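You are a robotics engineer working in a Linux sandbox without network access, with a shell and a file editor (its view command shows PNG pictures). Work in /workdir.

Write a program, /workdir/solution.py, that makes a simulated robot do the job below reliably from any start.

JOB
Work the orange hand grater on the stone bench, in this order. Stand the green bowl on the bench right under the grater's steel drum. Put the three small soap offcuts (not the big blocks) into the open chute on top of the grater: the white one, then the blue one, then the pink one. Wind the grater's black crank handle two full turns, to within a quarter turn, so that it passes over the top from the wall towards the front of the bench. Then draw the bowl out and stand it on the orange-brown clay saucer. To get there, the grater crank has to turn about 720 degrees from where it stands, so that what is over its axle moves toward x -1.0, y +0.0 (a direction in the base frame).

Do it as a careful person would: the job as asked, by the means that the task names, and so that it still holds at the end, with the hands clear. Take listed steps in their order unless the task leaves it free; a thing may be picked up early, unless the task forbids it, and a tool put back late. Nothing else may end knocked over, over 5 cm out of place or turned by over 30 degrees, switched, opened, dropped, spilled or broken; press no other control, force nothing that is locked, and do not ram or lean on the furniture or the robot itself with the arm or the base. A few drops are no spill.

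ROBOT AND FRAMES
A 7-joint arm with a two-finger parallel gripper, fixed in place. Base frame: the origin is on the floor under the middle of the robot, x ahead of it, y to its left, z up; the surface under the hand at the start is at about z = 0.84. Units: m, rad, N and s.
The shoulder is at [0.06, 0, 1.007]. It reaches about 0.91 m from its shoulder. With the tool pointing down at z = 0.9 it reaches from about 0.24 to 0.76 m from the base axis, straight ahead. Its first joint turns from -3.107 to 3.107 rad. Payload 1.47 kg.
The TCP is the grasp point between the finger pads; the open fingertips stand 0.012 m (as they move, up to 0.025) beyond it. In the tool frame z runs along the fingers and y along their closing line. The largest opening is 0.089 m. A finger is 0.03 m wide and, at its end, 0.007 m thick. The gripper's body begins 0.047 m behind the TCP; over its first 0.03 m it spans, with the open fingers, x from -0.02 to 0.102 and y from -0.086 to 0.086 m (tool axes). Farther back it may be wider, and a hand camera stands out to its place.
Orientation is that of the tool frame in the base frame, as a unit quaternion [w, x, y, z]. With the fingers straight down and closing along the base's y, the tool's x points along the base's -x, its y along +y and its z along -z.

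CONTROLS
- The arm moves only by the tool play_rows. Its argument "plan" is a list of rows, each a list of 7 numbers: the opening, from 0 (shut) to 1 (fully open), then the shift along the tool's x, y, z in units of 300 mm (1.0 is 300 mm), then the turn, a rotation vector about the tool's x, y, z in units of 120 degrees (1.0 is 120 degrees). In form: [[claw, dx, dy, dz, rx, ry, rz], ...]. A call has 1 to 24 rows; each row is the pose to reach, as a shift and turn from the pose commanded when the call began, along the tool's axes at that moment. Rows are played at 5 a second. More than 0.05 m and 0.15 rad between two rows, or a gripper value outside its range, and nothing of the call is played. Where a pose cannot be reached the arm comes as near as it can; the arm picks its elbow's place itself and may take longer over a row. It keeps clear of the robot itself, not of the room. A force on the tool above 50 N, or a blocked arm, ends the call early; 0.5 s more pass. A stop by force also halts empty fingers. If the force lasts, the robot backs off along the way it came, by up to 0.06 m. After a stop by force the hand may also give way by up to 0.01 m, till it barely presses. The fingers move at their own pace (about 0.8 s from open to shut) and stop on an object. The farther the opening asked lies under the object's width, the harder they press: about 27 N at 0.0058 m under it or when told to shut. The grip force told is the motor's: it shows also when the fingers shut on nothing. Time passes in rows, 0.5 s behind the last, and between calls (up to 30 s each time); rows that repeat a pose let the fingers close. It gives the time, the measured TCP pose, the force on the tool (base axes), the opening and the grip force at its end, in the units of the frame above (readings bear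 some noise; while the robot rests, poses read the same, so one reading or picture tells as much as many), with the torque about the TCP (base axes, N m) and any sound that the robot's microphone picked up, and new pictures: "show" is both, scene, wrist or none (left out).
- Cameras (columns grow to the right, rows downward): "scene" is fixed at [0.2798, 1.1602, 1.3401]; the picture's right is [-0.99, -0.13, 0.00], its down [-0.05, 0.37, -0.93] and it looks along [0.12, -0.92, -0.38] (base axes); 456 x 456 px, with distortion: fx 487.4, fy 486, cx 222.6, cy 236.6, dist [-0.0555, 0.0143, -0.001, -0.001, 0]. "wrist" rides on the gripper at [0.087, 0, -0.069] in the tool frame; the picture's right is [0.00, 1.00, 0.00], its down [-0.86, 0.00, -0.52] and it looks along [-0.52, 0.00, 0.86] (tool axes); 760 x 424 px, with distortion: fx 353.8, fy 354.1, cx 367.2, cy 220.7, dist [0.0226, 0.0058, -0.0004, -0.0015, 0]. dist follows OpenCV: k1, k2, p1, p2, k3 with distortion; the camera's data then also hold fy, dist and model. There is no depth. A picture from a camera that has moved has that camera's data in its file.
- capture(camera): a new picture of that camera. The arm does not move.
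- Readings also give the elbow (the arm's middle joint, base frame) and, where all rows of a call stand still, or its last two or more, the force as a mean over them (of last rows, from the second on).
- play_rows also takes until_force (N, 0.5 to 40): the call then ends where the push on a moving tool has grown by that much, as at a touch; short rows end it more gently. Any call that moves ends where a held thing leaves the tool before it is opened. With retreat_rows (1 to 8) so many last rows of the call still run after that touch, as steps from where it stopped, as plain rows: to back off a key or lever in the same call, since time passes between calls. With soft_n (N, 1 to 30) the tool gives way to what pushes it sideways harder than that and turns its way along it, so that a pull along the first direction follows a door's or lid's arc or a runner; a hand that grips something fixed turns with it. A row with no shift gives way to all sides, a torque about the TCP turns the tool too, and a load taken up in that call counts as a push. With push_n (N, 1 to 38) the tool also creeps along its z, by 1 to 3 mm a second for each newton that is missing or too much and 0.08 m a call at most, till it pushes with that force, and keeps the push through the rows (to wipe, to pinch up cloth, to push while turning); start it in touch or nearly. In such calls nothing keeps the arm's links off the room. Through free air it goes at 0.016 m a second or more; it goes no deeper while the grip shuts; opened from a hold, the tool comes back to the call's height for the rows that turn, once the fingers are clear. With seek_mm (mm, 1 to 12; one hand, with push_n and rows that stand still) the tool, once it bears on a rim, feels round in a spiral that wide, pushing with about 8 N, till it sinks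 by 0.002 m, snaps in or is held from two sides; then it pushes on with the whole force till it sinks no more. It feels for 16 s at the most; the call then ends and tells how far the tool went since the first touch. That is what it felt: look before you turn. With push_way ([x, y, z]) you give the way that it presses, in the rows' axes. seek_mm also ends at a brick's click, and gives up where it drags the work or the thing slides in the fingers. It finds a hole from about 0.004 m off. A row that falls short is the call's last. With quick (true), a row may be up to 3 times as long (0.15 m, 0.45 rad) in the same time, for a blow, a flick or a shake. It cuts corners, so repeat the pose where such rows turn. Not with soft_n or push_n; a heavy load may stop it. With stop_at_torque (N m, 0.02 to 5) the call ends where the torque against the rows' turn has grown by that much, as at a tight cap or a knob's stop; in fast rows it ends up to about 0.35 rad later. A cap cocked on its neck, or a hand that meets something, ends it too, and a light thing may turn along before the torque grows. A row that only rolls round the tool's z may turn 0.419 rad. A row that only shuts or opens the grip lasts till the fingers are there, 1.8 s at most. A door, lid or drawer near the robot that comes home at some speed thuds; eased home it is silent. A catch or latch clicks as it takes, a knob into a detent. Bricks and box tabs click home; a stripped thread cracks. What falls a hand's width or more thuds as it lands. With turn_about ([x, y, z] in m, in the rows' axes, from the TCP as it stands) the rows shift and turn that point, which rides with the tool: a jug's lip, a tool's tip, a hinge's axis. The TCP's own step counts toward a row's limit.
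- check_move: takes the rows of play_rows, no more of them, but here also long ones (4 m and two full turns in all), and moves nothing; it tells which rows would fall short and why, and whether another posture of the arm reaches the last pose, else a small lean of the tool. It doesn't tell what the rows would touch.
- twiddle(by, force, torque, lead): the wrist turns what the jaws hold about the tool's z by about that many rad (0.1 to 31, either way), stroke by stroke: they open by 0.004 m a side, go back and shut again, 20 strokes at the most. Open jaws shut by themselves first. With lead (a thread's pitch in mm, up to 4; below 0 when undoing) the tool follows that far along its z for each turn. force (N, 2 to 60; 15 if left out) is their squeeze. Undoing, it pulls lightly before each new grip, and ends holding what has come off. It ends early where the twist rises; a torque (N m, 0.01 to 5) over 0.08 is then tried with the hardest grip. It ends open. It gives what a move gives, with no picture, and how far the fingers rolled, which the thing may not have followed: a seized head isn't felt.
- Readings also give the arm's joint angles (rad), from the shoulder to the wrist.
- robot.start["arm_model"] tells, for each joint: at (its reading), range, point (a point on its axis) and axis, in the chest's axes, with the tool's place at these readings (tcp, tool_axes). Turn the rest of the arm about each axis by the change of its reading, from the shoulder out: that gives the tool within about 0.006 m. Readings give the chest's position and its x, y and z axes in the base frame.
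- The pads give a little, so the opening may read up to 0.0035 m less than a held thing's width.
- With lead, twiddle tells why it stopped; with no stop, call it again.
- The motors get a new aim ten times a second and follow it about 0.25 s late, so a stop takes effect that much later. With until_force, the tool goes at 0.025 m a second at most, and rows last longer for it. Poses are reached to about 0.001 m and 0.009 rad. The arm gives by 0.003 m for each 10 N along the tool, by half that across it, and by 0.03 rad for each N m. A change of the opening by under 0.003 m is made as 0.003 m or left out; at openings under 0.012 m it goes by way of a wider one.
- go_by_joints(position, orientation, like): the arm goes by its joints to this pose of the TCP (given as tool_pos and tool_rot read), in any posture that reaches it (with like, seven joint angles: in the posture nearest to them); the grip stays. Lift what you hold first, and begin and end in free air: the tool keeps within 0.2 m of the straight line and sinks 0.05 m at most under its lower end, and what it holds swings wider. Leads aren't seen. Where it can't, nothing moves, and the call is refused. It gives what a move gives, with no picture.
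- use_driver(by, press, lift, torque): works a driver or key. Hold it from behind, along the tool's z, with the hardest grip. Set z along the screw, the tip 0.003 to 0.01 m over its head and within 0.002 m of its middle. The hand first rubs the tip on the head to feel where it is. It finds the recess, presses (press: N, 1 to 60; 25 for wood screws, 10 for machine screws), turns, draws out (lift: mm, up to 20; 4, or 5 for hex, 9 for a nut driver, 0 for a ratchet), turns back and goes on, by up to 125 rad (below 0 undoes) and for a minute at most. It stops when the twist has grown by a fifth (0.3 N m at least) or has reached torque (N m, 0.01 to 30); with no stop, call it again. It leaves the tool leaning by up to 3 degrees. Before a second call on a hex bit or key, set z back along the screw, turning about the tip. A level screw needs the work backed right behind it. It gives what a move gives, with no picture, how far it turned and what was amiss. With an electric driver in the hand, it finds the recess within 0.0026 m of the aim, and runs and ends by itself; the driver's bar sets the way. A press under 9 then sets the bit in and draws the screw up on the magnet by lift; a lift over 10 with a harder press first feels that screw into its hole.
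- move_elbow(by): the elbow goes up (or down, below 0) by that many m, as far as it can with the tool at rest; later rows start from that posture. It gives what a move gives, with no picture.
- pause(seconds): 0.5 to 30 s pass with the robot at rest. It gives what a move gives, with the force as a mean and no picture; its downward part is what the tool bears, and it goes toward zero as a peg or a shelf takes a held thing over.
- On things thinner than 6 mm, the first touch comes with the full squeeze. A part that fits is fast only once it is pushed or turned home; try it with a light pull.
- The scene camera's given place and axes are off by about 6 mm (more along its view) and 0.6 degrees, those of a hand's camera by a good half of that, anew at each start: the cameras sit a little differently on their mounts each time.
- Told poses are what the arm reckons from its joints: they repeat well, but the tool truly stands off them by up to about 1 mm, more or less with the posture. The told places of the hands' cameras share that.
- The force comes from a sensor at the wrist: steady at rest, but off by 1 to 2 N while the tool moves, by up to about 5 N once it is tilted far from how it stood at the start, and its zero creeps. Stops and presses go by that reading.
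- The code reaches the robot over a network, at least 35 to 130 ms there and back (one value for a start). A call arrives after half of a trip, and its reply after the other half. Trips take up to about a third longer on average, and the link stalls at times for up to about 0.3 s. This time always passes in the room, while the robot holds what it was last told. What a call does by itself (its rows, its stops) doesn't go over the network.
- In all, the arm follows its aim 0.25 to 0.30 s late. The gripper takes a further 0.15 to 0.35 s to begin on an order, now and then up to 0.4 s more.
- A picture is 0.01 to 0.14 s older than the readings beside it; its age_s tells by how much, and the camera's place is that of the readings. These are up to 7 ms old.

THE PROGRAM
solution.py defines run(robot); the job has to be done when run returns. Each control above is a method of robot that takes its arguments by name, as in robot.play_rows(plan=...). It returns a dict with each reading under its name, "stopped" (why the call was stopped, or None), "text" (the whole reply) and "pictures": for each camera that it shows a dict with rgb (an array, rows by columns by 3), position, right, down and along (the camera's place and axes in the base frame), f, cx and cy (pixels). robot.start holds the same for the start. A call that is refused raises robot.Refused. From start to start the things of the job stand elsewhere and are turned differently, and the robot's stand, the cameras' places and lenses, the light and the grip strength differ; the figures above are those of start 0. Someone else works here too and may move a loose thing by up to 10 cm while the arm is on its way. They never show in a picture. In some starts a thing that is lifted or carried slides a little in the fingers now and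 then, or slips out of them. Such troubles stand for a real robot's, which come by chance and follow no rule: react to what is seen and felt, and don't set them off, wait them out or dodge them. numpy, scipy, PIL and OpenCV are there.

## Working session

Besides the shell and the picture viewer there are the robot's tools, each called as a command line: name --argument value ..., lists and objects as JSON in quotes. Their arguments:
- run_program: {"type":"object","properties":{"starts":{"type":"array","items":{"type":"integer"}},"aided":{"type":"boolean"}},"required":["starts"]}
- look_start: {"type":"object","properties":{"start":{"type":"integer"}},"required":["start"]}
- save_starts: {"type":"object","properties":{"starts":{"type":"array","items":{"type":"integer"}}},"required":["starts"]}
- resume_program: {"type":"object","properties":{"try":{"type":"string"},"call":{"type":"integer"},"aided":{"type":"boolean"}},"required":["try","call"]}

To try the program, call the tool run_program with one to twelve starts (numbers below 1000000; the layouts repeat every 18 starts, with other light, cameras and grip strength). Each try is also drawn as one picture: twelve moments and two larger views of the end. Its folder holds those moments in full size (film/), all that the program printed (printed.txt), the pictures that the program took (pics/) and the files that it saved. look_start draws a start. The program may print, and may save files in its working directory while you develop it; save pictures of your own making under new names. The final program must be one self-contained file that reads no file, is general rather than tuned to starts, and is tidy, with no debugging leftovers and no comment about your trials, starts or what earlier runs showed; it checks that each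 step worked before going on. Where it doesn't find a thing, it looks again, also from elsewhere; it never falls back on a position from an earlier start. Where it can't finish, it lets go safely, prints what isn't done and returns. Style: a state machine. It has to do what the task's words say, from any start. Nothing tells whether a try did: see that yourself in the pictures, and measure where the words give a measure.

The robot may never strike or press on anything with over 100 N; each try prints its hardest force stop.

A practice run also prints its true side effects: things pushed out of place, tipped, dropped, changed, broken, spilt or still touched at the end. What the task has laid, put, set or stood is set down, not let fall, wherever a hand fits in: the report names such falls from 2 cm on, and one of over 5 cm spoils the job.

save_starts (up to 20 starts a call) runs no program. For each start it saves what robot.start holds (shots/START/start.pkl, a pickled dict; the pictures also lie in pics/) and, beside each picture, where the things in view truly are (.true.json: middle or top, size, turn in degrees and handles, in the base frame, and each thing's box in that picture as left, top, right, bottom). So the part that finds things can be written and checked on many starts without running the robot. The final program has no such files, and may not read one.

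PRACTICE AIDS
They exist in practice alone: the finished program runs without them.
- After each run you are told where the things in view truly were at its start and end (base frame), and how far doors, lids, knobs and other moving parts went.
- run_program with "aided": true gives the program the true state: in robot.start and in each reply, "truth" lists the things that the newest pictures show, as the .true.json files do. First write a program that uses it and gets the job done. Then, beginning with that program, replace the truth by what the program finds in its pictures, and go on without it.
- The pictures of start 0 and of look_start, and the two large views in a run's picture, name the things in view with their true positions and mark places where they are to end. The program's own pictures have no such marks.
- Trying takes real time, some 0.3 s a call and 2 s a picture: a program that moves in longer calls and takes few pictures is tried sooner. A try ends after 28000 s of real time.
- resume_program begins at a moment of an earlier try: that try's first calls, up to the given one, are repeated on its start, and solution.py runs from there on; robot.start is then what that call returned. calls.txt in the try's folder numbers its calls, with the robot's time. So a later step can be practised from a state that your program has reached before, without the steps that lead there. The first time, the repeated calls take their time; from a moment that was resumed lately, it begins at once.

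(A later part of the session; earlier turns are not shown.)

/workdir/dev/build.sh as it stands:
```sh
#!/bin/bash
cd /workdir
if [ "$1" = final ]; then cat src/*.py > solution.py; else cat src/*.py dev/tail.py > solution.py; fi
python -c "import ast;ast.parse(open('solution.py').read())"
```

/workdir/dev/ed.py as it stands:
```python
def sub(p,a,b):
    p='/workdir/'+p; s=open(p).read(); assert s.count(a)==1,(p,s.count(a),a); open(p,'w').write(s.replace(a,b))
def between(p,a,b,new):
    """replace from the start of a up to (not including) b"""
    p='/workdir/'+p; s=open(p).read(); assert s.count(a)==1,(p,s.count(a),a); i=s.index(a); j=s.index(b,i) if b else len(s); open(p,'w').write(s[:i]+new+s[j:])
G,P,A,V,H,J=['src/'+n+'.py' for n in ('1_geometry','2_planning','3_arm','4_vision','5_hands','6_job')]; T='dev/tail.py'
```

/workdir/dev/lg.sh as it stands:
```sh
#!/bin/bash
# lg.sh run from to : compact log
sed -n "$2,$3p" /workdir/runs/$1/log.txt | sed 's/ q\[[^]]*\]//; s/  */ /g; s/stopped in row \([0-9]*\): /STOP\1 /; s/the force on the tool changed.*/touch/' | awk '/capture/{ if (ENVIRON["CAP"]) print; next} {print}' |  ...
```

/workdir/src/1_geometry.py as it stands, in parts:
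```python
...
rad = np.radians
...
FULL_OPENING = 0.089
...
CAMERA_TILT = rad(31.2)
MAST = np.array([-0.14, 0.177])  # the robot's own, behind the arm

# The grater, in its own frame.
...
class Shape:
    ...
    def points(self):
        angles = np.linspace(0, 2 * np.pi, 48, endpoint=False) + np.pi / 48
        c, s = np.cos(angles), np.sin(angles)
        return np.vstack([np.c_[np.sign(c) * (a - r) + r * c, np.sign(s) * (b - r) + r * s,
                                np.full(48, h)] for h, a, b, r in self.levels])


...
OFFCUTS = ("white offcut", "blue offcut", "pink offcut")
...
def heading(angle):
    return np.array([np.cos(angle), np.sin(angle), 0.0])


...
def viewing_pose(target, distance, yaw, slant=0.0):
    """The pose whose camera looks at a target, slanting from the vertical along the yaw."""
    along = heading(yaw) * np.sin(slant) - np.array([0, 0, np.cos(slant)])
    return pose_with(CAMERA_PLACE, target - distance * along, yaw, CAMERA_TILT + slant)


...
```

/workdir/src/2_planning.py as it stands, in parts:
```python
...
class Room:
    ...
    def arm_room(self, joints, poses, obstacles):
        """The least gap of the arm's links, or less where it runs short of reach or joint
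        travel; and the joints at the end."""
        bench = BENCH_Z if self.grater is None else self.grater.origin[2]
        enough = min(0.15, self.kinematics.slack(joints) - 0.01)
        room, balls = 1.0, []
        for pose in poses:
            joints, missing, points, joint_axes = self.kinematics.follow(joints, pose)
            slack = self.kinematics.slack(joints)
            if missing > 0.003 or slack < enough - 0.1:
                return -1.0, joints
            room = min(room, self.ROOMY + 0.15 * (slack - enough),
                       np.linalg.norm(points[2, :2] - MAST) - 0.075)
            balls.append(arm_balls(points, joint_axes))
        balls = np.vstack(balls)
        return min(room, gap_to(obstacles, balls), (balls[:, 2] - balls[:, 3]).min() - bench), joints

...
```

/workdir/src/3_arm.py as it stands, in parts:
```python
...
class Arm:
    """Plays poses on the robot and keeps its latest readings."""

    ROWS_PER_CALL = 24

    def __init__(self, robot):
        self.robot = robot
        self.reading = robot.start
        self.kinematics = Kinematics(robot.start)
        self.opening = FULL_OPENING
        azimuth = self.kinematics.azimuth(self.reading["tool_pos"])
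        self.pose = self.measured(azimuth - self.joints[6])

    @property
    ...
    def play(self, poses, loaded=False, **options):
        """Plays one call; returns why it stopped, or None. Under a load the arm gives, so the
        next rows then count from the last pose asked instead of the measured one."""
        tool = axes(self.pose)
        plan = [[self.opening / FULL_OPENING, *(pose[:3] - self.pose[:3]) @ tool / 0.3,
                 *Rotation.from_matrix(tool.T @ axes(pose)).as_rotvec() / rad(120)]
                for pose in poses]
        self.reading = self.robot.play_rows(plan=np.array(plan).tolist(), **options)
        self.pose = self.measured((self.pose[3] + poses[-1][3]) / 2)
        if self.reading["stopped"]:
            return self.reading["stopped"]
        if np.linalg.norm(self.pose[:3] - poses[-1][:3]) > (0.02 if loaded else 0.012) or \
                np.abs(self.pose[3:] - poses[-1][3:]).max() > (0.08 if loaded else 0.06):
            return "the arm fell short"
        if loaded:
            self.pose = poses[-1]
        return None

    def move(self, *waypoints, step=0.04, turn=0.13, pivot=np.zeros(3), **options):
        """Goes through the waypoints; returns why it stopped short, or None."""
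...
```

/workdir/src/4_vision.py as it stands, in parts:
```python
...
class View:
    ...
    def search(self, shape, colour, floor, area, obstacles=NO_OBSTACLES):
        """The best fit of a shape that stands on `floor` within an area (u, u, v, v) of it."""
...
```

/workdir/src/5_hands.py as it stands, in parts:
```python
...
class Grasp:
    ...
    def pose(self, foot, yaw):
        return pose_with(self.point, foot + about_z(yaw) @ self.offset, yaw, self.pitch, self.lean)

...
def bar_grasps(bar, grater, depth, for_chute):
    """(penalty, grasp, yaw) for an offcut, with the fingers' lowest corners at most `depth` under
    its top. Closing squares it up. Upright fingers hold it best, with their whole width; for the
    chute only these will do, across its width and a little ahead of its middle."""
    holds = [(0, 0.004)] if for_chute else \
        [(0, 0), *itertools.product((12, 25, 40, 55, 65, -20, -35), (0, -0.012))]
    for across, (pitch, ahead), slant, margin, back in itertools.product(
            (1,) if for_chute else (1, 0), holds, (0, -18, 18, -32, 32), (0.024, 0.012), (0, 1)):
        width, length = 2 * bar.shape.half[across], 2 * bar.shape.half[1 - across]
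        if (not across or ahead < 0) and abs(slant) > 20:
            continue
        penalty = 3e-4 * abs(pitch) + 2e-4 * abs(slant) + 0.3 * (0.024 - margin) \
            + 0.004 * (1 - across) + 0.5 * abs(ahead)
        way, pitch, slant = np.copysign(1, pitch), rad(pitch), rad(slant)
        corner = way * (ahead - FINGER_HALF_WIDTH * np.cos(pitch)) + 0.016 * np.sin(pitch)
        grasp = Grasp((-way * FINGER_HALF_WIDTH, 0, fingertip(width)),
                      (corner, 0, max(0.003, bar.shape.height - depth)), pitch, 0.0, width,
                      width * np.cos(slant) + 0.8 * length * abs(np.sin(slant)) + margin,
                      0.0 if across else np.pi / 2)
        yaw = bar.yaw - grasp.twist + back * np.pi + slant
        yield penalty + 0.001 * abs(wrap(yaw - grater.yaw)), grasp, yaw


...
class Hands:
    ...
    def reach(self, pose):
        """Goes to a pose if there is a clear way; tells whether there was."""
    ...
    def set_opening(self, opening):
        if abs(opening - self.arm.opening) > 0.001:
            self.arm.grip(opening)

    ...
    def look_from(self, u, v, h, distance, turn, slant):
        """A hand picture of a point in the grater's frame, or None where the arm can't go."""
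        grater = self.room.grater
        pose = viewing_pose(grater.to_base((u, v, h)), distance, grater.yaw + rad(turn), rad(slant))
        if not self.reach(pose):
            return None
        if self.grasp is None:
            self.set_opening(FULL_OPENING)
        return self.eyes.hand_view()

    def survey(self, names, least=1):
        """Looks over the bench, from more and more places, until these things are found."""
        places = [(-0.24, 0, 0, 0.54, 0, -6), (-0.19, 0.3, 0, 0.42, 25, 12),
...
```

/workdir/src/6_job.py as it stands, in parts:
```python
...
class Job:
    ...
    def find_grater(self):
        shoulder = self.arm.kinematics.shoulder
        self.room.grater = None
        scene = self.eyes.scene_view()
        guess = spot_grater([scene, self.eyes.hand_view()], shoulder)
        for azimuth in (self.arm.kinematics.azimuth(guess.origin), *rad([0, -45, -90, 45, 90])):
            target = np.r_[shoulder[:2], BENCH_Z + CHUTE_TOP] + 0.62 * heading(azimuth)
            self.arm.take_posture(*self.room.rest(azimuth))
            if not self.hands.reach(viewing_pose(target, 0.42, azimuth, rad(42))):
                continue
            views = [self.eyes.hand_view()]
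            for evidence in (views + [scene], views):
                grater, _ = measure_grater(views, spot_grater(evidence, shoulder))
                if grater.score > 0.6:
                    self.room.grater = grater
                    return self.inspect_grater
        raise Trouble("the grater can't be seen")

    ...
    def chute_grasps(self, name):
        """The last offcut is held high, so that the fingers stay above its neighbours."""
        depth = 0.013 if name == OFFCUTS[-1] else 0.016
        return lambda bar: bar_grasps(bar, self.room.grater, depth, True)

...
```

```bash
cd /workdir && cat > /tmp/e6.py <<'EOF'
exec(open('/workdir/dev/ed.py').read())
sub(G,"MAST = np.array([-0.14, 0.177])  # the robot's own, behind the arm\n","")
sub(P,"""            room = min(room, self.ROOMY + 0.15 * (slack - enough),
                       np.linalg.norm(points[2, :2] - MAST) - 0.075)
""","            room = min(room, self.ROOMY + 0.15 * (slack - enough))\n")
sub(J,"+ 0.62 * heading(azimuth)","+ 0.64 * heading(azimuth)")
sub(J,"""            if not self.hands.reach(viewing_pose(target, 0.42, azimuth, rad(42))):
                continue
""","""            self.arm.move(viewing_pose(target, 0.4, azimuth, rad(35)))
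""")
sub(A,'''            return "the arm fell short"''','''            return self.SHORT''')
sub(A,"    ROWS_PER_CALL = 24\n",'    ROWS_PER_CALL = 24\n    SHORT = "the arm fell short"\n')
sub(H,"""        if not self.reach(pose):
            return None
        if self.grasp is None:
            self.set_opening(FULL_OPENING)
""","""        try:
            if not self.reach(pose):
                return None
        except Trouble as trouble:
            if str(trouble) != Arm.SHORT:
                raise
        self.set_opening(FULL_OPENING)
""")
sub(H,"""        merit = np.minimum(space, 0.075) + 0.3 * np.minimum(to_shoulder, 0.4) \\
            - 0.05 * np.linalg.norm(places - self.arm.pose[:3], axis=1)
""","""        to_hand = np.linalg.norm(places[:, :2] - self.arm.pose[:2], axis=1)
        merit = np.minimum(space, 0.075) - 0.5 * np.maximum(0, np.abs(to_shoulder - 0.48) - 0.1) \\
            - 0.05 * to_hand + 0.3 * np.minimum(to_hand, 0.05)
""")
sub(H,"(corner, 0, max(0.003, bar.shape.height - depth))","(corner, 0, max(0.0025, bar.shape.height - depth))")
sub(J,"depth = 0.013 if name == OFFCUTS[-1] else 0.016","depth = 0.016 if name == OFFCUTS[-1] else 0.02")
EOF
python /tmp/e6.py; dev/build.sh; for r in 018_start44 018_start45 018_start48 018_start49; do echo $r; grep -h "bowl\[" runs/$r/log.txt | grep -o "bowl\[[^]]*\]t[0-9]*" | awk -F't' '{print $NF}' | uniq | tr '\n' ' '; echo; awk '/^== wind/{f=1} /^== serve/{f=0} f' runs/$r/log.txt | grep "^#" | grep -v capture | python -c "
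import sys,re,numpy as np
F={'ret':[], 'grip':[], 'stroke':[]}
for l in sys.stdin:
    m=re.search(r' n(\d+) .* w(0\.\d+) F\[([^]]*)\]',l)
    if not m: continue
    n,w,f=int(m[1]),float(m[2]),np.linalg.norm(np.array(m[3].split(),float))
    k='stroke' if w<0.03 and n>2 else 'grip' if w<0.03 else 'ret' if w<0.045 and n>2 else None
    if k: F[k].append(f)
print({k:(len(v),round(np.mean(v),1),round(max(v),1)) for k,v in F.items()})"; grep -c SHORT runs/$r/log.txt; done; grep -A22 "== drop_in_chute 0.0$" runs/018_start49/log.txt | sed 's/ q\[[^]]*\]//; s/  */ /g' | cut -c1-210
```

```text
018_start44
0 7 0 
{'ret': (23, np.float64(0.9), np.float64(1.7)), 'grip': (20, np.float64(3.1), np.float64(4.8)), 'stroke': (20, np.float64(4.8), np.float64(6.6))}
0
018_start45
0 8 0 7 0 
{'ret': (23, np.float64(0.8), np.float64(1.1)), 'grip': (20, np.float64(3.1), np.float64(6.1)), 'stroke': (20, np.float64(4.6), np.float64(6.0))}
0
018_start48
0 8 0 7 0 7 0 7 0 7 0 7 0 7 0 
{'ret': (23, np.float64(0.8), np.float64(1.1)), 'grip': (20, np.float64(2.7), np.float64(4.4)), 'stroke': (20, np.float64(4.8), np.float64(6.5))}
0
018_start49
0 7 0 
{'ret': (23, np.float64(0.5), np.float64(1.0)), 'grip': (20, np.float64(3.0), np.float64(5.4)), 'stroke': (20, np.float64(5.0), np.float64(6.6))}
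0
== drop_in_chute 0.0
== travel
#112 t254 n23 [-0.013 0.131 0.333 -0. 30. -0. ] w0.0340 F[-0.1 0.5 0. ] 
#113 t256 n7 [-0.014 -0. 0.332 -0. 30. 0. ] w0.0340 F[0. 0. 0.1] 
#114 t257 n2 [-0.013 -0.001 0.327 0. 30. -0. ] w0.0340 F[ 0. -0.1 0. ] 3.0 
#115 t261 n16 [-0.013 0. 0.296 -0. 30. 0. ] w0.0340 F[0.1 0.1 0.2] 3.0 
#116 t263 n2 [-0.013 0. 0.296 -0. 30. 0. ] w0.0401 F[-0.1 0.1 0.6] 
#117 t264 n5 [-0.013 0.001 0.337 -0. 30. 0. ] w0.0401 F[0.1 0.1 0.1] 
== settle
== look_in_chute pink offcut
#118 t265 n1 [-0.038 -0.001 0.334 -0. 31. -0. ] w0.0401 F[-0.3 0.2 0.1] 
#119 t267 n2 [-0.038 -0.001 0.334 -0. 31. -0. ] w0.0883 F[-0.1 0.2 0.1] 
#120 capture wrist bowl[-0.026 0.001 0.03 ]t0 white[-0.011 0.037 0.255]t9 blue[-0.011 -0.035 0.256]t9 pink[-0.005 0.002 0.258]t9 saucer[-0.144 0.22 0.007]t0 crank -0.0
 v 0.0019649122807018048
== check_bowl
== rest
#121 t270 n8 [-0.307 -0.106 0.419 21. 20. 0. ] w0.0883 F[0. 0.1 0.6] 
#122 go_by_joints {'position': [0.3691997926861235, 0.11520606316607235, 1.26], 'orientation': [-0.030827059028403304, 0.9691651832036732, 0.17482893942006567, 0.17088997056206998], 'like': [0.35694380848665797
#123 t273 n8 [-0.208 -0.001 0.293 -0. 58. 0. ] w0.0883 F[-0.1 0.1 0. ] 
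#124 capture wrist bowl[-0.026 0.001 0.03 ]t0 white[-0.011 0.037 0.255]t9 blue[-0.011 -0.035 0.256]t9 pink[-0.005 0.002 0.258]t9 saucer[-0.144 0.22 0.007]t0 crank -0.0
== bowl_is_placed 0.012
#125 capture wrist bowl[-0.026 0.001 0.03 ]t0 white[-0.011 0.037 0.255]t9 blue[-0.011 -0.035 0.256]t9 pink[-0.005 0.002 0.258]t9 saucer[-0.144 0.22 0.007]t0 crank -0.0
 see bowl [-0.025 -0. 0. ] yaw 1 s0.83 h0.0595 err 1.8
```

run_program --starts '[51,53,37,42,43,46]' --aided true

```text
start 51: the program ran to its end; ended at 625 s after 283 calls; force stops 0; side effects: none; picture: runs/019_start51/film.png
truly, at the start (base frame, m): grating bowl middle [0.414, 0.203, 0.87], turned 139.0 degrees; grater bowl spot top [0.646, 0.27, 0.84], turned 90.0 degrees; soap offcut middle [0.49, 0.559, 0.848], turned -135.0 degrees; grater chute top [0.676, 0.27, 1.089], turned 90.0 degrees; soap offcut middle [0.447, 0.016, 0.849], turned -9.0 degrees; soap offcut middle [0.63, -0.122, 0.851], turned -155.0 degrees; grater crank middle [0.68, 0.262, 1.04], turned to -0.0 degrees (shut 0.0, open 360.0); drip dish middle [0.39, 0.42, 0.847], turned -73.0 degrees
truly, at the end (base frame, m): grating bowl middle [0.391, 0.42, 0.874], turned 142.0 degrees; grater bowl spot top [0.646, 0.27, 0.84], turned 90.0 degrees; soap offcut middle [0.665, 0.236, 1.096], turned 0.0 degrees; soap offcut middle [0.665, 0.27, 1.097], turned -180.0 degrees; grater crank middle [0.68, 0.262, 1.04], turned to 719.5 degrees (shut 0.0, open 360.0); drip dish middle [0.39, 0.42, 0.847], turned -73.0 degrees; doser gate lever middle [0.659, -0.015, 1.092], turned to -0.0 degrees (shut 0.0, open 60.0); powder pot middle [0.366, -0.04, 0.88], turned 90.0 degrees
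truly, parts that move: grater crank turns from 0 (shut) to 360 (open) degrees: -0 at the start, -0 to 719.5 on the way, 719.5 at the end; doser gate lever turns from 0 (shut) to 60 (open) degrees: -0 at the start, -0 to -0 on the way, -0 at the end; doser lever turns from 0 (shut) to 46 (open) degrees: -0 at the start, -0 to -0 on the way, -0 at the end; soap press lever turns from 0 (shut) to 82 (open) degrees: -0 at the start, -0 to -0 on the way, -0 at the end; melter valve turns from 0 (shut) to 90 (open) degrees: 0 at the start, 0 to 0 on the way, 0 at the end; right soap bench drawer slides from 0 (shut) to 321 (open) mm: 0 at the start, 0 to 0 on the way, 0 at the end; clay filter tap turns from 0 (shut) to 90 (open) degrees: 0 at the start, 0 to 0 on the way, 0 at the end
wind: there is no room for the hand at the crank
wind: there is no room for the hand at the crank
The job is done.

start 53: the program ran to its end; ended at 499 s after 194 calls; force stops 0; side effects: none; picture: runs/019_start53/film.png
truly, at the start (base frame, m): grating bowl middle [0.264, -0.115, 0.87], turned -41.0 degrees; grater bowl spot top [0.506, -0.266, 0.84], turned 45.0 degrees; soap offcut middle [0.711, -0.168, 0.848], turned 114.0 degrees; grater chute top [0.527, -0.287, 1.089], turned 45.0 degrees; soap offcut middle [0.167, -0.347, 0.849], turned -103.0 degrees; soap offcut middle [0.161, -0.441, 0.851], turned -51.0 degrees; grater crank middle [0.525, -0.296, 1.04], turned to -0.0 degrees (shut 0.0, open 360.0); drip dish middle [0.473, 0.029, 0.847], turned 29.0 degrees; doser gate lever middle [0.314, -0.476, 1.092], turned to -0.0 degrees (shut 0.0, open 60.0); doser lever middle [0.29, -0.618, 1.203], turned to -0.0 degrees (shut 0.0, open 46.0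)
truly, at the end (base frame, m): grating bowl middle [0.264, -0.115, 0.87], turned -41.0 degrees; grater bowl spot top [0.506, -0.266, 0.84], turned 45.0 degrees; soap offcut middle [0.636, 0.06, 0.848], turned 128.0 degrees; soap offcut middle [0.167, -0.347, 0.849], turned -103.0 degrees; soap offcut middle [0.161, -0.441, 0.851], turned -51.0 degrees; grater crank middle [0.525, -0.296, 1.04], turned to -0.0 degrees (shut 0.0, open 360.0); drip dish middle [0.473, 0.029, 0.847], turned 29.0 degrees; right soap bench drawer middle [0.466, -0.056, 0.725], slid to 0.0 (shut 0.0, open 0.321); powder pot middle [0.089, -0.287, 0.88], turned 45.0 degrees; plain soap block middle [0.553, 0.177, 0.858], turned 135.0 degrees; plain soap block middle [0.606, 0.23, 0.858], turned 135.0 degrees
truly, parts that move: grater crank turns from 0 (shut) to 360 (open) degrees: -0 at the start, -0 to -0 on the way, -0 at the end; doser gate lever turns from 0 (shut) to 60 (open) degrees: -0 at the start, -0 to -0 on the way, -0 at the end; doser lever turns from 0 (shut) to 46 (open) degrees: -0 at the start, -0 to -0 on the way, -0 at the end; soap press lever turns from 0 (shut) to 82 (open) degrees: -0 at the start, -0 to -0 on the way, -0 at the end; melter valve turns from 0 (shut) to 90 (open) degrees: 0 at the start, 0 to 0 on the way, 0 at the end; right soap bench drawer slides from 0 (shut) to 321 (open) mm: 0 at the start, 0 to 0 on the way, 0 at the end
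make_room: the arm fell short
make_room: the arm fell short
place_bowl: the arm fell short
place_bowl: the arm fell short
place_bowl: the arm fell short
place_bowl: the arm fell short
place_bowl: the arm fell short
place_bowl: the arm fell short
place_bowl: the arm fell short
place_bowl: the arm fell short
place_bowl: the arm fell short
place_bowl: the arm fell short
place_bowl: the arm fell short
place_bowl: the arm fell short
place_bowl: the arm fell short
place_bowl: the arm fell short
place_bowl: the arm fell short
place_bowl: the arm fell short
place_bowl: the arm fell short
place_bowl: the arm fell short
place_bowl: the arm fell short
place_bowl: the arm fell short
Not done: the bowl under the drum; the white offcut into the chute; the blue offcut into the chute; the pink offcut into the chute; two turns of the crank; the bowl onto the saucer

start 37: the program ran to its end; ended at 492 s after 239 calls; force stops 0; side effects: none; picture: runs/019_start37/film.png
truly, at the start (base frame, m): grating bowl middle [0.327, 0.214, 0.87], turned -33.0 degrees; grater bowl spot top [0.596, 0.22, 0.84], turned 90.0 degrees; soap offcut middle [0.567, 0.533, 0.848], turned 96.0 degrees; soap offcut middle [0.394, -0.105, 0.849], turned -3.0 degrees; soap offcut middle [0.438, -0.175, 0.851], turned -12.0 degrees; grater crank middle [0.63, 0.212, 1.04], turned to -0.0 degrees (shut 0.0, open 360.0); drip dish middle [0.353, 0.418, 0.847], turned -153.0 degrees; doser gate lever middle [0.609, -0.065, 1.092], turned to -0.0 degrees (shut 0.0, open 60.0); doser lever middle [0.693, -0.182, 1.203], turned to -0.0 degrees (shut 0.0, open 46.0); powder pot middle [0.316, -0.09, 0.88], turned 90.0 degrees; powder cup middle [0.336, -0.2, 0.88], turned 90.0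 degrees
truly, at the end (base frame, m): grating bowl middle [0.353, 0.42, 0.874], turned -35.0 degrees; grater bowl spot top [0.596, 0.22, 0.84], turned 90.0 degrees; soap offcut middle [0.615, 0.186, 1.096], turned 0.0 degrees; soap offcut middle [0.615, 0.22, 1.097], turned 0.0 degrees; grater crank middle [0.63, 0.212, 1.04], turned to 718.5 degrees (shut 0.0, open 360.0); drip dish middle [0.353, 0.418, 0.847], turned -153.0 degrees; doser gate lever middle [0.609, -0.065, 1.092], turned to -0.0 degrees (shut 0.0, open 60.0); powder pot middle [0.316, -0.09, 0.88], turned 90.0 degrees
truly, parts that move: grater crank turns from 0 (shut) to 360 (open) degrees: -0 at the start, -0.1 to 718.5 on the way, 718.5 at the end; doser gate lever turns from 0 (shut) to 60 (open) degrees: -0 at the start, -0 to -0 on the way, -0 at the end; doser lever turns from 0 (shut) to 46 (open) degrees: -0 at the start, -0 to -0 on the way, -0 at the end; soap press lever turns from 0 (shut) to 82 (open) degrees: -0 at the start, -0 to -0 on the way, -0 at the end; melter valve turns from 0 (shut) to 90 (open) degrees: 0 at the start, 0 to 0 on the way, 0 at the end; right soap bench drawer slides from 0 (shut) to 321 (open) mm: 0 at the start, 0 to 0 on the way, 0 at the end; clay filter tap turns from 0 (shut) to 90 (open) degrees: 0 at the start, 0 to 0 on the way, 0 at the end
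The job is done.

start 42: the program ran to its end; ended at 565 s after 279 calls; force stops 0; side effects: none; picture: runs/019_start42/film.png
truly, at the start (base frame, m): grating bowl middle [0.395, 0.379, 0.87], turned -157.0 degrees; grater bowl spot top [0.596, 0.27, 0.84], turned 90.0 degrees; soap offcut middle [0.572, 0.417, 0.848], turned 129.0 degrees; soap offcut middle [0.352, 0.232, 0.849], turned 164.0 degrees; soap offcut middle [0.267, 0.266, 0.851], turned -109.0 degrees; grater crank middle [0.63, 0.262, 1.04], turned to -0.0 degrees (shut 0.0, open 360.0); drip dish middle [0.319, 0.603, 0.847], turned -25.0 degrees
truly, at the end (base frame, m): grating bowl middle [0.322, 0.603, 0.874], turned -158.0 degrees; grater bowl spot top [0.596, 0.27, 0.84], turned 90.0 degrees; soap offcut middle [0.615, 0.236, 1.096], turned -180.0 degrees; soap offcut middle [0.615, 0.271, 1.098], turned -180.0 degrees; grater crank middle [0.63, 0.262, 1.04], turned to 719.5 degrees (shut 0.0, open 360.0); drip dish middle [0.319, 0.603, 0.847], turned -25.0 degrees; doser gate lever middle [0.609, -0.015, 1.092], turned to -0.0 degrees (shut 0.0, open 60.0); powder pot middle [0.316, -0.04, 0.88], turned 90.0 degrees; doser lever middle [0.693, -0.132, 1.203], turned to -0.0 degrees (shut 0.0, open 46.0)
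truly, parts that move: grater crank turns from 0 (shut) to 360 (open) degrees: -0 at the start, -0 to 719.5 on the way, 719.5 at the end; doser gate lever turns from 0 (shut) to 60 (open) degrees: -0 at the start, -0 to -0 on the way, -0 at the end; doser lever turns from 0 (shut) to 46 (open) degrees: -0 at the start, -0 to -0 on the way, -0 at the end; soap press lever turns from 0 (shut) to 82 (open) degrees: -0 at the start, -0 to -0 on the way, -0 at the end; melter valve turns from 0 (shut) to 90 (open) degrees: 0 at the start, 0 to 0 on the way, 0 at the end; right soap bench drawer slides from 0 (shut) to 321 (open) mm: 0 at the start, 0 to 0 on the way, 0 at the end; middle soap bench drawer slides from 0 (shut) to 321 (open) mm: 0 at the start, 0 to 0 on the way, 0 at the end
place_bowl: stopped in row 13: the held thing left the tool; the commanded pose is now the measured one
make_room: stopped in row 3: the held thing left the tool; the commanded pose is now the measured one
feed: stopped in row 5: the held thing left the tool; the commanded pose is now the measured one
The job is done.

start 43: the program ran to its end; ended at 988 s after 571 calls; force stops 0; side effects: none; picture: runs/019_start43/film.png
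truly, at the start (base frame, m): grating bowl middle [0.429, -0.146, 0.87], turned 78.0 degrees; grater bowl spot top [0.542, -0.301, 0.84], turned 45.0 degrees; soap offcut middle [0.607, -0.084, 0.848], turned -52.0 degrees; grater chute top [0.563, -0.323, 1.089], turned 45.0 degrees; soap offcut middle [0.266, -0.314, 0.849], turned 153.0 degrees; soap offcut middle [0.308, -0.067, 0.851], turned 128.0 degrees; grater crank middle [0.56, -0.331, 1.04], turned to -0.0 degrees (shut 0.0, open 360.0); drip dish middle [0.533, 0.027, 0.847], turned -138.0 degrees
truly, at the end (base frame, m): grating bowl middle [0.533, 0.026, 0.874], turned 60.0 degrees; grater bowl spot top [0.542, -0.301, 0.84], turned 45.0 degrees; soap offcut middle [0.531, -0.339, 1.096], turned 135.0 degrees; soap offcut middle [0.555, -0.315, 1.098], turned 135.0 degrees; grater crank middle [0.56, -0.331, 1.04], turned to 719.0 degrees (shut 0.0, open 360.0); drip dish middle [0.533, 0.027, 0.847], turned -138.0 degrees; right soap bench drawer middle [0.501, -0.091, 0.725], slid to 0.0 (shut 0.0, open 0.321)
truly, parts that move: grater crank turns from 0 (shut) to 360 (open) degrees: -0 at the start, -0.1 to 719 on the way, 719 at the end; doser gate lever turns from 0 (shut) to 60 (open) degrees: -0 at the start, -0 to -0 on the way, -0 at the end; doser lever turns from 0 (shut) to 46 (open) degrees: -0 at the start, -0 to -0 on the way, -0 at the end; soap press lever turns from 0 (shut) to 82 (open) degrees: -0 at the start, -0 to -0 on the way, -0 at the end; right soap bench drawer slides from 0 (shut) to 321 (open) mm: 0 at the start, 0 to 0 on the way, 0 at the end
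Not done: the bowl onto the saucer

start 46: the program ran to its end; ended at 493 s after 241 calls; force stops 0; side effects: none; picture: runs/019_start46/film.png
truly, at the start (base frame, m): grating bowl middle [0.404, -0.05, 0.87], turned 136.0 degrees; grater bowl spot top [0.612, -0.231, 0.84], turned 45.0 degrees; soap offcut middle [0.559, -0.192, 0.848], turned -133.0 degrees; grater chute top [0.634, -0.252, 1.089], turned 45.0 degrees; soap offcut middle [0.322, -0.149, 0.849], turned 87.0 degrees; soap offcut middle [0.413, -0.368, 0.851], turned 80.0 degrees; grater crank middle [0.631, -0.261, 1.04], turned to -0.0 degrees (shut 0.0, open 360.0); drip dish middle [0.544, 0.095, 0.847], turned 169.0 degrees; doser gate lever middle [0.42, -0.441, 1.092], turned to -0.0 degrees (shut 0.0, open 60.0); doser lever middle [0.396, -0.583, 1.203], turned to -0.0 degrees (shut 0.0, open 46.0); powder pot middle [0.195, -0.252, 0.88], turned 45.0 degrees
truly, at the end (base frame, m): grating bowl middle [0.548, 0.093, 0.874], turned 137.0 degrees; grater bowl spot top [0.612, -0.231, 0.84], turned 45.0 degrees; soap offcut middle [0.602, -0.268, 1.096], turned 135.0 degrees; soap offcut middle [0.626, -0.244, 1.098], turned -45.0 degrees; grater crank middle [0.631, -0.261, 1.04], turned to 719.2 degrees (shut 0.0, open 360.0); drip dish middle [0.544, 0.095, 0.847], turned 169.0 degrees; doser gate lever middle [0.42, -0.441, 1.092], turned to -0.0 degrees (shut 0.0, open 60.0); powder pot middle [0.195, -0.252, 0.88], turned 45.0 degrees
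truly, parts that move: grater crank turns from 0 (shut) to 360 (open) degrees: -0 at the start, -0 to 719.2 on the way, 719.2 at the end; doser gate lever turns from 0 (shut) to 60 (open) degrees: -0 at the start, -0 to -0 on the way, -0 at the end; doser lever turns from 0 (shut) to 46 (open) degrees: -0 at the start, -0 to -0 on the way, -0 at the end; soap press lever turns from 0 (shut) to 82 (open) degrees: -0 at the start, -0 to -0 on the way, -0 at the end; melter valve turns from 0 (shut) to 90 (open) degrees: 0 at the start, 0 to 0 on the way, 0 at the end; right soap bench drawer slides from 0 (shut) to 321 (open) mm: 0 at the start, 0 to 0 on the way, 0 at the end
The job is done.
```

```bash
cd /workdir; n=$(grep -n "SHORT" runs/019_start53/log.txt | head -1 | cut -d: -f1); sed -n "$((n-14)),$((n+62))p" runs/019_start53/log.txt | grep -v "capture\|   see\|== choose\|== travel" | sed 's/t: [0-9.]* | tool_pos.*elbow/ elbow/; s/  */ /g; s/ F\[[^]]*\]//' | cut -c1-230
```

```text
sed: invalid option -- '1'
Usage: sed [OPTION]... {script-only-if-no-other-script} [input-file]...

  -n, --quiet, --silent
                 suppress automatic printing of pattern space
      --debug
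                 annotate program execution
  -e script, --expression=script
                 add the script to the commands to be executed
  -f script-file, --file=script-file
                 add the contents of script-file to the commands to be executed
  --follow-symlinks
                 follow symlinks when processing in place
  -i[SUFFIX], --in-place[=SUFFIX]
                 edit files in place (makes backup if SUFFIX supplied)
  -l N, --line-length=N
                 specify the desired line-wrap length for the 'l' command
  --posix
                 disable all GNU extensions.
  -E, -r, --regexp-extended
                 use extended regular expressions in the script
                 (for portability use POSIX -E).
  -s, --separate
                 consider files as separate rather than as a single,
                 continuous long stream.
      --sandbox
                 operate in sandbox mode (disable e/r/w commands).
  -u, --unbuffered
                 load minimal amounts of data from the input files and flush
                 the output buffers more often
  -z, --null-data
                 separate lines by NUL characters
      --help     display this help and exit
      --version  output version information and exit

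If no -e, --expression, -f, or --file option is given, then the first
non-option argument is taken as the sed script to interpret.  All
remaining arguments are names of input files; if no input files are
specified, then the standard input is read.

GNU sed home page: <https://www.gnu.org/software/sed/>.
General help using GNU software: <https://www.gnu.org/gethelp/>.
```

```bash
cd /workdir && n=$(grep -n "== check_saucer" runs/019_start43/log.txt | head -1 | cut -d: -f1); CAP=1 W=200 dev/lg.sh 019_start43 $((n-22)) $((n+12)); grep -n "no room" -B6 runs/019_start51/log.txt | sed 's/  */ /g' | cut -c1-160 | head -24
```

```text
 see bowl [-0.027 -0.001 0. ] yaw 43 s0.99 h0.0595 err 1.3
#213 t424 n2 [ -0.115 -0.002 0.105 90. 0. -22. ] w0.0268 F[ 0.4 -0.6 -0.5] 
#214 t426 n12 [ -0.098 -0. 0.064 90. 0. -22. ] w0.0268 F[ 0.2 -0.4 0.3] 6.0 
#215 t428 n2 [ -0.098 -0. 0.064 90. 0. -22. ] w0.0056 F[ 0.3 -0.5 0.2] 
#216 t430 n8 [ -0.159 -0.001 0.088 90. -0. -22. ] w0.0056 F[ 0.1 -0.5 -0.9] 
== choose
 visit [ -0.339 0.22 0.068 90. 0. -22. ] open 0.027 door [-0.339 0.22 0.093] 0.1s
== travel
#217 t434 n14 [ -0.339 0.221 0.099 90. 0. -22. ] w0.0056 F[ 0. -0.5 -0.6] 
== find_saucer_with_bowl_in_hand
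#218 capture wrist bowl[-0.268 0.22 0.073]t7 white[-0.012 0.035 0.255]t8 blue[-0.011 -0.034 0.257]t8 pink[-0.011 0. 0.259]t8 saucer[-0.27 0.225 0.008]t0 crank 719.0
== find_saucer
 -> [-0.27 0.225 0. ] 0.72
 -> [-0.27 0.225 0. ] 0.72
== travel
#219 t435 n1 [ -0.342 0.224 0.093 90. 0. -22. ] w0.0056 F[-0.1 -0.6 -0.4] 
== set_down
#220 t436 n3 [ -0.342 0.225 0.082 91. 0. -22. ] w0.0056 F[-0.2 -0.6 -0.7] 6.0 
#221 t439 n14 [ -0.341 0.225 0.065 90. 0. -22. ] w0.0056 F[ 0.3 -0.3 0.4] 3.0 STOP11 touch
#222 t440 n2 [ -0.341 0.225 0.065 90. 0. -22. ] w0.0268 F[ 0.2 -0.4 0.1] 
#223 t442 n4 [ -0.353 0.224 0.093 90. 0. -22. ] w0.0268 F[ 0.2 -0.3 -0.1] 
#224 t443 n2 [ -0.375 0.224 0.151 91. -0. -22. ] w0.0268 F[ 0. -0.2 -0.3] 
== check_saucer
#225 capture wrist bowl[-0.267 0.224 0.035]t0 white[-0.012 0.035 0.255]t8 blue[-0.011 -0.034 0.257]t8 pink[-0.011 0. 0.259]t8 saucer[-0.27 0.225 0.008]t0 crank 719.0
 see bowl [-0.267 0.223 0.004] yaw 43 s0.99 h0.0595 err 0.7
#226 capture wrist bowl[-0.267 0.224 0.035]t0 white[-0.012 0.035 0.255]t8 blue[-0.011 -0.034 0.257]t8 pink[-0.011 0. 0.259]t8 saucer[-0.27 0.225 0.008]t0 crank 719.0
== find_saucer
== serve
== pick_bowl
== pick bowl
== rest
#227 t448 n17 [-0.262 -0.055 0.42 13. 20. 0. ] w0.0268 F[-0.2 -0.1 -0.3] 
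#228 go_by_joints {'position': [0.33964573510796764, -0.17512119734969508, 1.26], 'orientation': [0.047964110224355275, 0.9464948629110803, -0.272017986309526, 0.16689258143318325], 'like': [-0.559705
#229 capture wrist bowl[-0.267 0.224 0.035]t0 white[-0.012 0.035 0.255]t8 blue[-0.011 -0.034 0.257]t8 pink[-0.011 0. 0.259]t8 saucer[-0.27 0.225 0.008]t0 crank 719.0
 see bowl [-0.267 0.224 0. ] yaw 46 s1.00 h0.0595 err 0.2
325-#177 t392 n6 [ -0.029 -0.116 0.126 -89. -19. 53. ] w0.0263 F[-2.8 -2.1 0.1] q[ 0.1 0.18 0.24 2.04 2.15 0.06 -0.42] 40 
326-#178 t394 n2 [ -0.029 -0.116 0.127 -89. -19. 53. ] w0.0381 F[ 0.3 -0.2 0.3] q[ 0.1 0.18 0.24 2.04 2.15 0.06 -0.42] 
327-#179 t396 n7 [ -0.025 -0.116 0.127 -90. -20. 17. ] w0.0381 F[-0.2 0. 0. ] q[0.12 0.25 0.06 1.86 0.43 0.74 1.42] 
328-#180 t397 n2 [ -0.026 -0.116 0.125 -90. -20. 17. ] w0.0263 F[-3.6 -0.9 -0.5] q[0.12 0.25 0.06 1.87 0.43 0.73 1.41] 
329-#181 t400 n6 [ 0.022 -0.116 0.124 -89. -20. 53. ] w0.0263 F[-2.2 -0.7 0.3] q[-0.2 0.37 0.58 1.84 2. -0.05 -0.39] 40 
330-#182 t402 n2 [ 0.022 -0.115 0.127 -90. -20. 53. ] w0.0381 F[ 0.3 -0.9 -0.2] q[-0.2 0.37 0.58 1.84 2. -0.05 -0.39] 
331:!! wind Trouble('there is no room for the hand at the crank')
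--
389-#233 t515 n6 [ 0.021 -0.116 0.123 -90. -20. 53. ] w0.0263 F[-2.8 1. -3. ] q[-0.21 0.38 0.59 1.83 2.07 -0.06 -0.46] 40 
390-#234 t517 n2 [ 0.021 -0.116 0.123 -90. -20. 53. ] w0.0381 F[ 0.1 -0.5 0.1] q[-0.19 0.37 0.57 1.83 2.08 -0.05 -0.47] 
391-#235 t519 n5 [ 0.022 -0.116 0.127 -90. -20. 26. ] w0.0381 F[0.1 0.1 0. ] q[-0.25 1.14 1.44 0.82 2.04 -1.2 -1.08] 
392-#236 t520 n2 [ 0.022 -0.116 0.126 -90. -20. 26. ] w0.0260 F[-2. 0.9 0.1] q[-0.25 1.15 1.44 0.82 2.04 -1.2 -1.09] 
393-#237 t523 n6 [ 0.061 -0.115 0.152 -90. -20. 62. ] w0.0260 F[ 0.6 1.3 -7.4] q[-0.71 0.91 1.38 1.91 0.89 -0.59 0.14] 40 
394-#238 t525 n2 [ 0.062 -0.115 0.153 -90. -20. 63. ] w0.0375 F[ 0.2 -0.4 0.4] q[-0.71 0.93 1.39 1.92 0.86 -0.6 0.15] 
395:!! wind Trouble('there is no room for the hand at the crank')
```

```bash
cd /workdir && n=$(grep -n "fell short" runs/019_start53/log.txt | head -1 | cut -d: -f1); echo $n; sed -n "$((n-16)),$((n+75))p" runs/019_start53/log.txt | grep -v "capture\|   see\|== choose\|== travel\|^!! [tps]" | sed 's/  */ /g; s/ F\[[^]]*\]//' | cut -c1-150; python - <<'EOF'
from PIL import Image
import glob,re
fs=sorted(glob.glob('/workdir/runs/019_start43/pics/*_wrist.png'),key=lambda f:int(f.split('/')[-1].split('_')[0]))
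caps=[l.split()[0] for l in open('/workdir/runs/019_start43/log.txt') if 'capture wrist' in l]
i=caps.index('#226')+1
o=Image.new('RGB',(1520,424)); o.paste(Image.open(fs[i]),(0,0)); o.paste(Image.open(fs[i+1]),(760,0)); o.save('/workdir/dev/o.png')
EOF
```

```text
71
== shift_offcut white offcut
== pick white offcut
== rest
 visit [ 0.043 0.214 0.025 -92. 0. 0. ] open 0.08 door [-0.017 0.214 0.065] 1.0s
#25 t51 n2 [-0.212 -0.048 0.42 15. 20. 0. ] w0.0800 q[-0.52 -0.6 -0.01 1.83 -0. 1.57 0. ] 
#26 t56 n24 [ 0.042 0.217 0.116 -91. 0. 0. ] w0.0800 q[-0.5 0.83 0.5 0.92 -0.37 1.45 2.29] 
#28 t58 n2 [ 0.044 0.213 0.07 -93. 0. 0. ] w0.0800 q[-0.54 0.84 0.52 1.06 -0.4 1.33 2.35] 
#29 t61 n12 [ 0.047 0.22 0.04 -93. -1. 1. ] w0.0800 q[-0.54 0.86 0.5 1.12 -0.4 1.23 2.36] 6.0 the arm fell short 
!! make_room Trouble('the arm fell short')
== get_clear
#30 t65 n17 [ 0.044 0.214 0.105 -93. -0. -0. ] w0.0800 q[-0.5 0.84 0.49 0.95 -0.36 1.43 2.32] 12.0 the arm fell short 
== make_room
== rest
#31 t71 n24 [-0.214 -0.048 0.42 15. 20. 0. ] w0.0800 q[-0.54 -0.61 0. 1.84 0. 1.56 -0. ] 
#32 t72 n1 [-0.212 -0.048 0.421 14. 20. -0. ] w0.0800 q[-0.55 -0.6 0.01 1.82 0. 1.57 0.01] 
== shift_offcut white offcut
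== pick white offcut
== rest
 visit [ 0.043 0.214 0.025 -93. 0. 0. ] open 0.08 door [-0.017 0.214 0.065] 0.6s
#34 t80 n24 [ 0.006 0.215 0.118 -93. -0. -0. ] w0.0800 q[-0.58 0.69 0.57 1.19 -0.36 1.36 2.38] 
#35 t81 n1 [ 0.044 0.213 0.115 -93. -0. 0. ] w0.0800 q[-0.52 0.84 0.53 0.93 -0.39 1.46 2.32] 
#37 t83 n2 [ 0.043 0.215 0.07 -93. -0. 0. ] w0.0800 q[-0.55 0.85 0.55 1.05 -0.42 1.34 2.35] 
#38 t86 n12 [ 0.046 0.22 0.041 -93. -1. 1. ] w0.0800 q[-0.56 0.86 0.53 1.12 -0.43 1.23 2.37] 6.0 the arm fell short 
!! make_room Trouble('the arm fell short')
== get_clear
#39 t90 n17 [ 0.044 0.215 0.105 -93. -0. 0. ] w0.0800 q[-0.51 0.84 0.52 0.96 -0.38 1.43 2.33] 12.0 the arm fell short 
== make_room
== rest
#40 t96 n24 [-0.213 -0.047 0.422 15. 20. 0. ] w0.0800 q[-0.57 -0.6 0.02 1.83 0.02 1.57 -0.01] 
#41 t97 n1 [-0.212 -0.048 0.421 15. 20. -0. ] w0.0800 q[-0.57 -0.6 0.02 1.83 0.01 1.57 -0.01] 
== shift_offcut white offcut
== pick white offcut
== rest
 visit [ 0.043 0.215 0.025 87. 0. 0. ] open 0.08 door [-0.017 0.215 0.065] 0.5s
#43 t105 n20 [ 0.044 0.214 0.117 87. 0. -0. ] w0.0800 q[-0.31 0.79 0.11 0.93 -0.08 1.42 -0.94] 
#45 t107 n2 [ 0.043 0.214 0.068 84. -0. 0. ] w0.0800 q[-0.31 0.79 0.1 1.06 -0.07 1.3 -0.89] 
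#46 t110 n11 [ 0.042 0.215 0.025 83. -0. -0. ] w0.0800 q[-0.3 0.81 0.09 1.15 -0.08 1.18 -0.87] 6.0 
#47 t112 n2 [ 0.043 0.215 0.026 83. 0. -0. ] w0.0500 q[-0.31 0.81 0.09 1.16 -0.08 1.18 -0.87] 
#48 t115 n8 [-0.017 0.214 0.065 84. 0. 0. ] w0.0500 q[-0.29 0.56 0.11 1.44 -0.06 1.14 -0.84] 
== put_aside
 visit [-0.17 0.32 0.025 84. 0. 0. ] open 0.08 door [-0.17 0.32 0.05] 0.1s
#49 t117 n8 [-0.169 0.319 0.051 84. 0. -0. ] w0.0500 q[-0.05 0.44 0.18 1.7 -0.09 1.01 -0.51] 
== set_down
#50 t118 n3 [-0.17 0.321 0.04 84. 0. -0. ] w0.0500 q[-0.05 0.45 0.18 1.71 -0.1 0.99 -0.5 ] 6.0 
#51 t121 n14 [-0.171 0.32 0.026 84. -0. 0. ] w0.0500 q[-0.05 0.47 0.18 1.71 -0.1 0.97 -0.5 ] 3.0 stopped in row 10: the force on the tool changed by a
#52 t122 n2 [-0.171 0.32 0.026 84. -0. 0. ] w0.0800 q[-0.05 0.47 0.18 1.71 -0.1 0.97 -0.5 ] 
#53 t124 n4 [-0.17 0.321 0.056 84. -0. 0. ] w0.0800 q[-0.05 0.44 0.18 1.67 -0.09 1.04 -0.51] 
#54 t125 n2 [-0.17 0.32 0.114 84. -0. 0. ] w0.0800 q[-0.06 0.38 0.19 1.58 -0.07 1.18 -0.53] 
 visit [ -0.208 -0.301 0.027 -40. 0. 0. ] open 0.069 door [-0.208 -0.301 0.052] 0.1s
 visit [-0.143 -0.369 0.03 -9. 0. 0. ] open 0.058 door [-0.143 -0.369 0.055] 0.1s
== place_bowl
== pick_bowl
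== pick bowl
```

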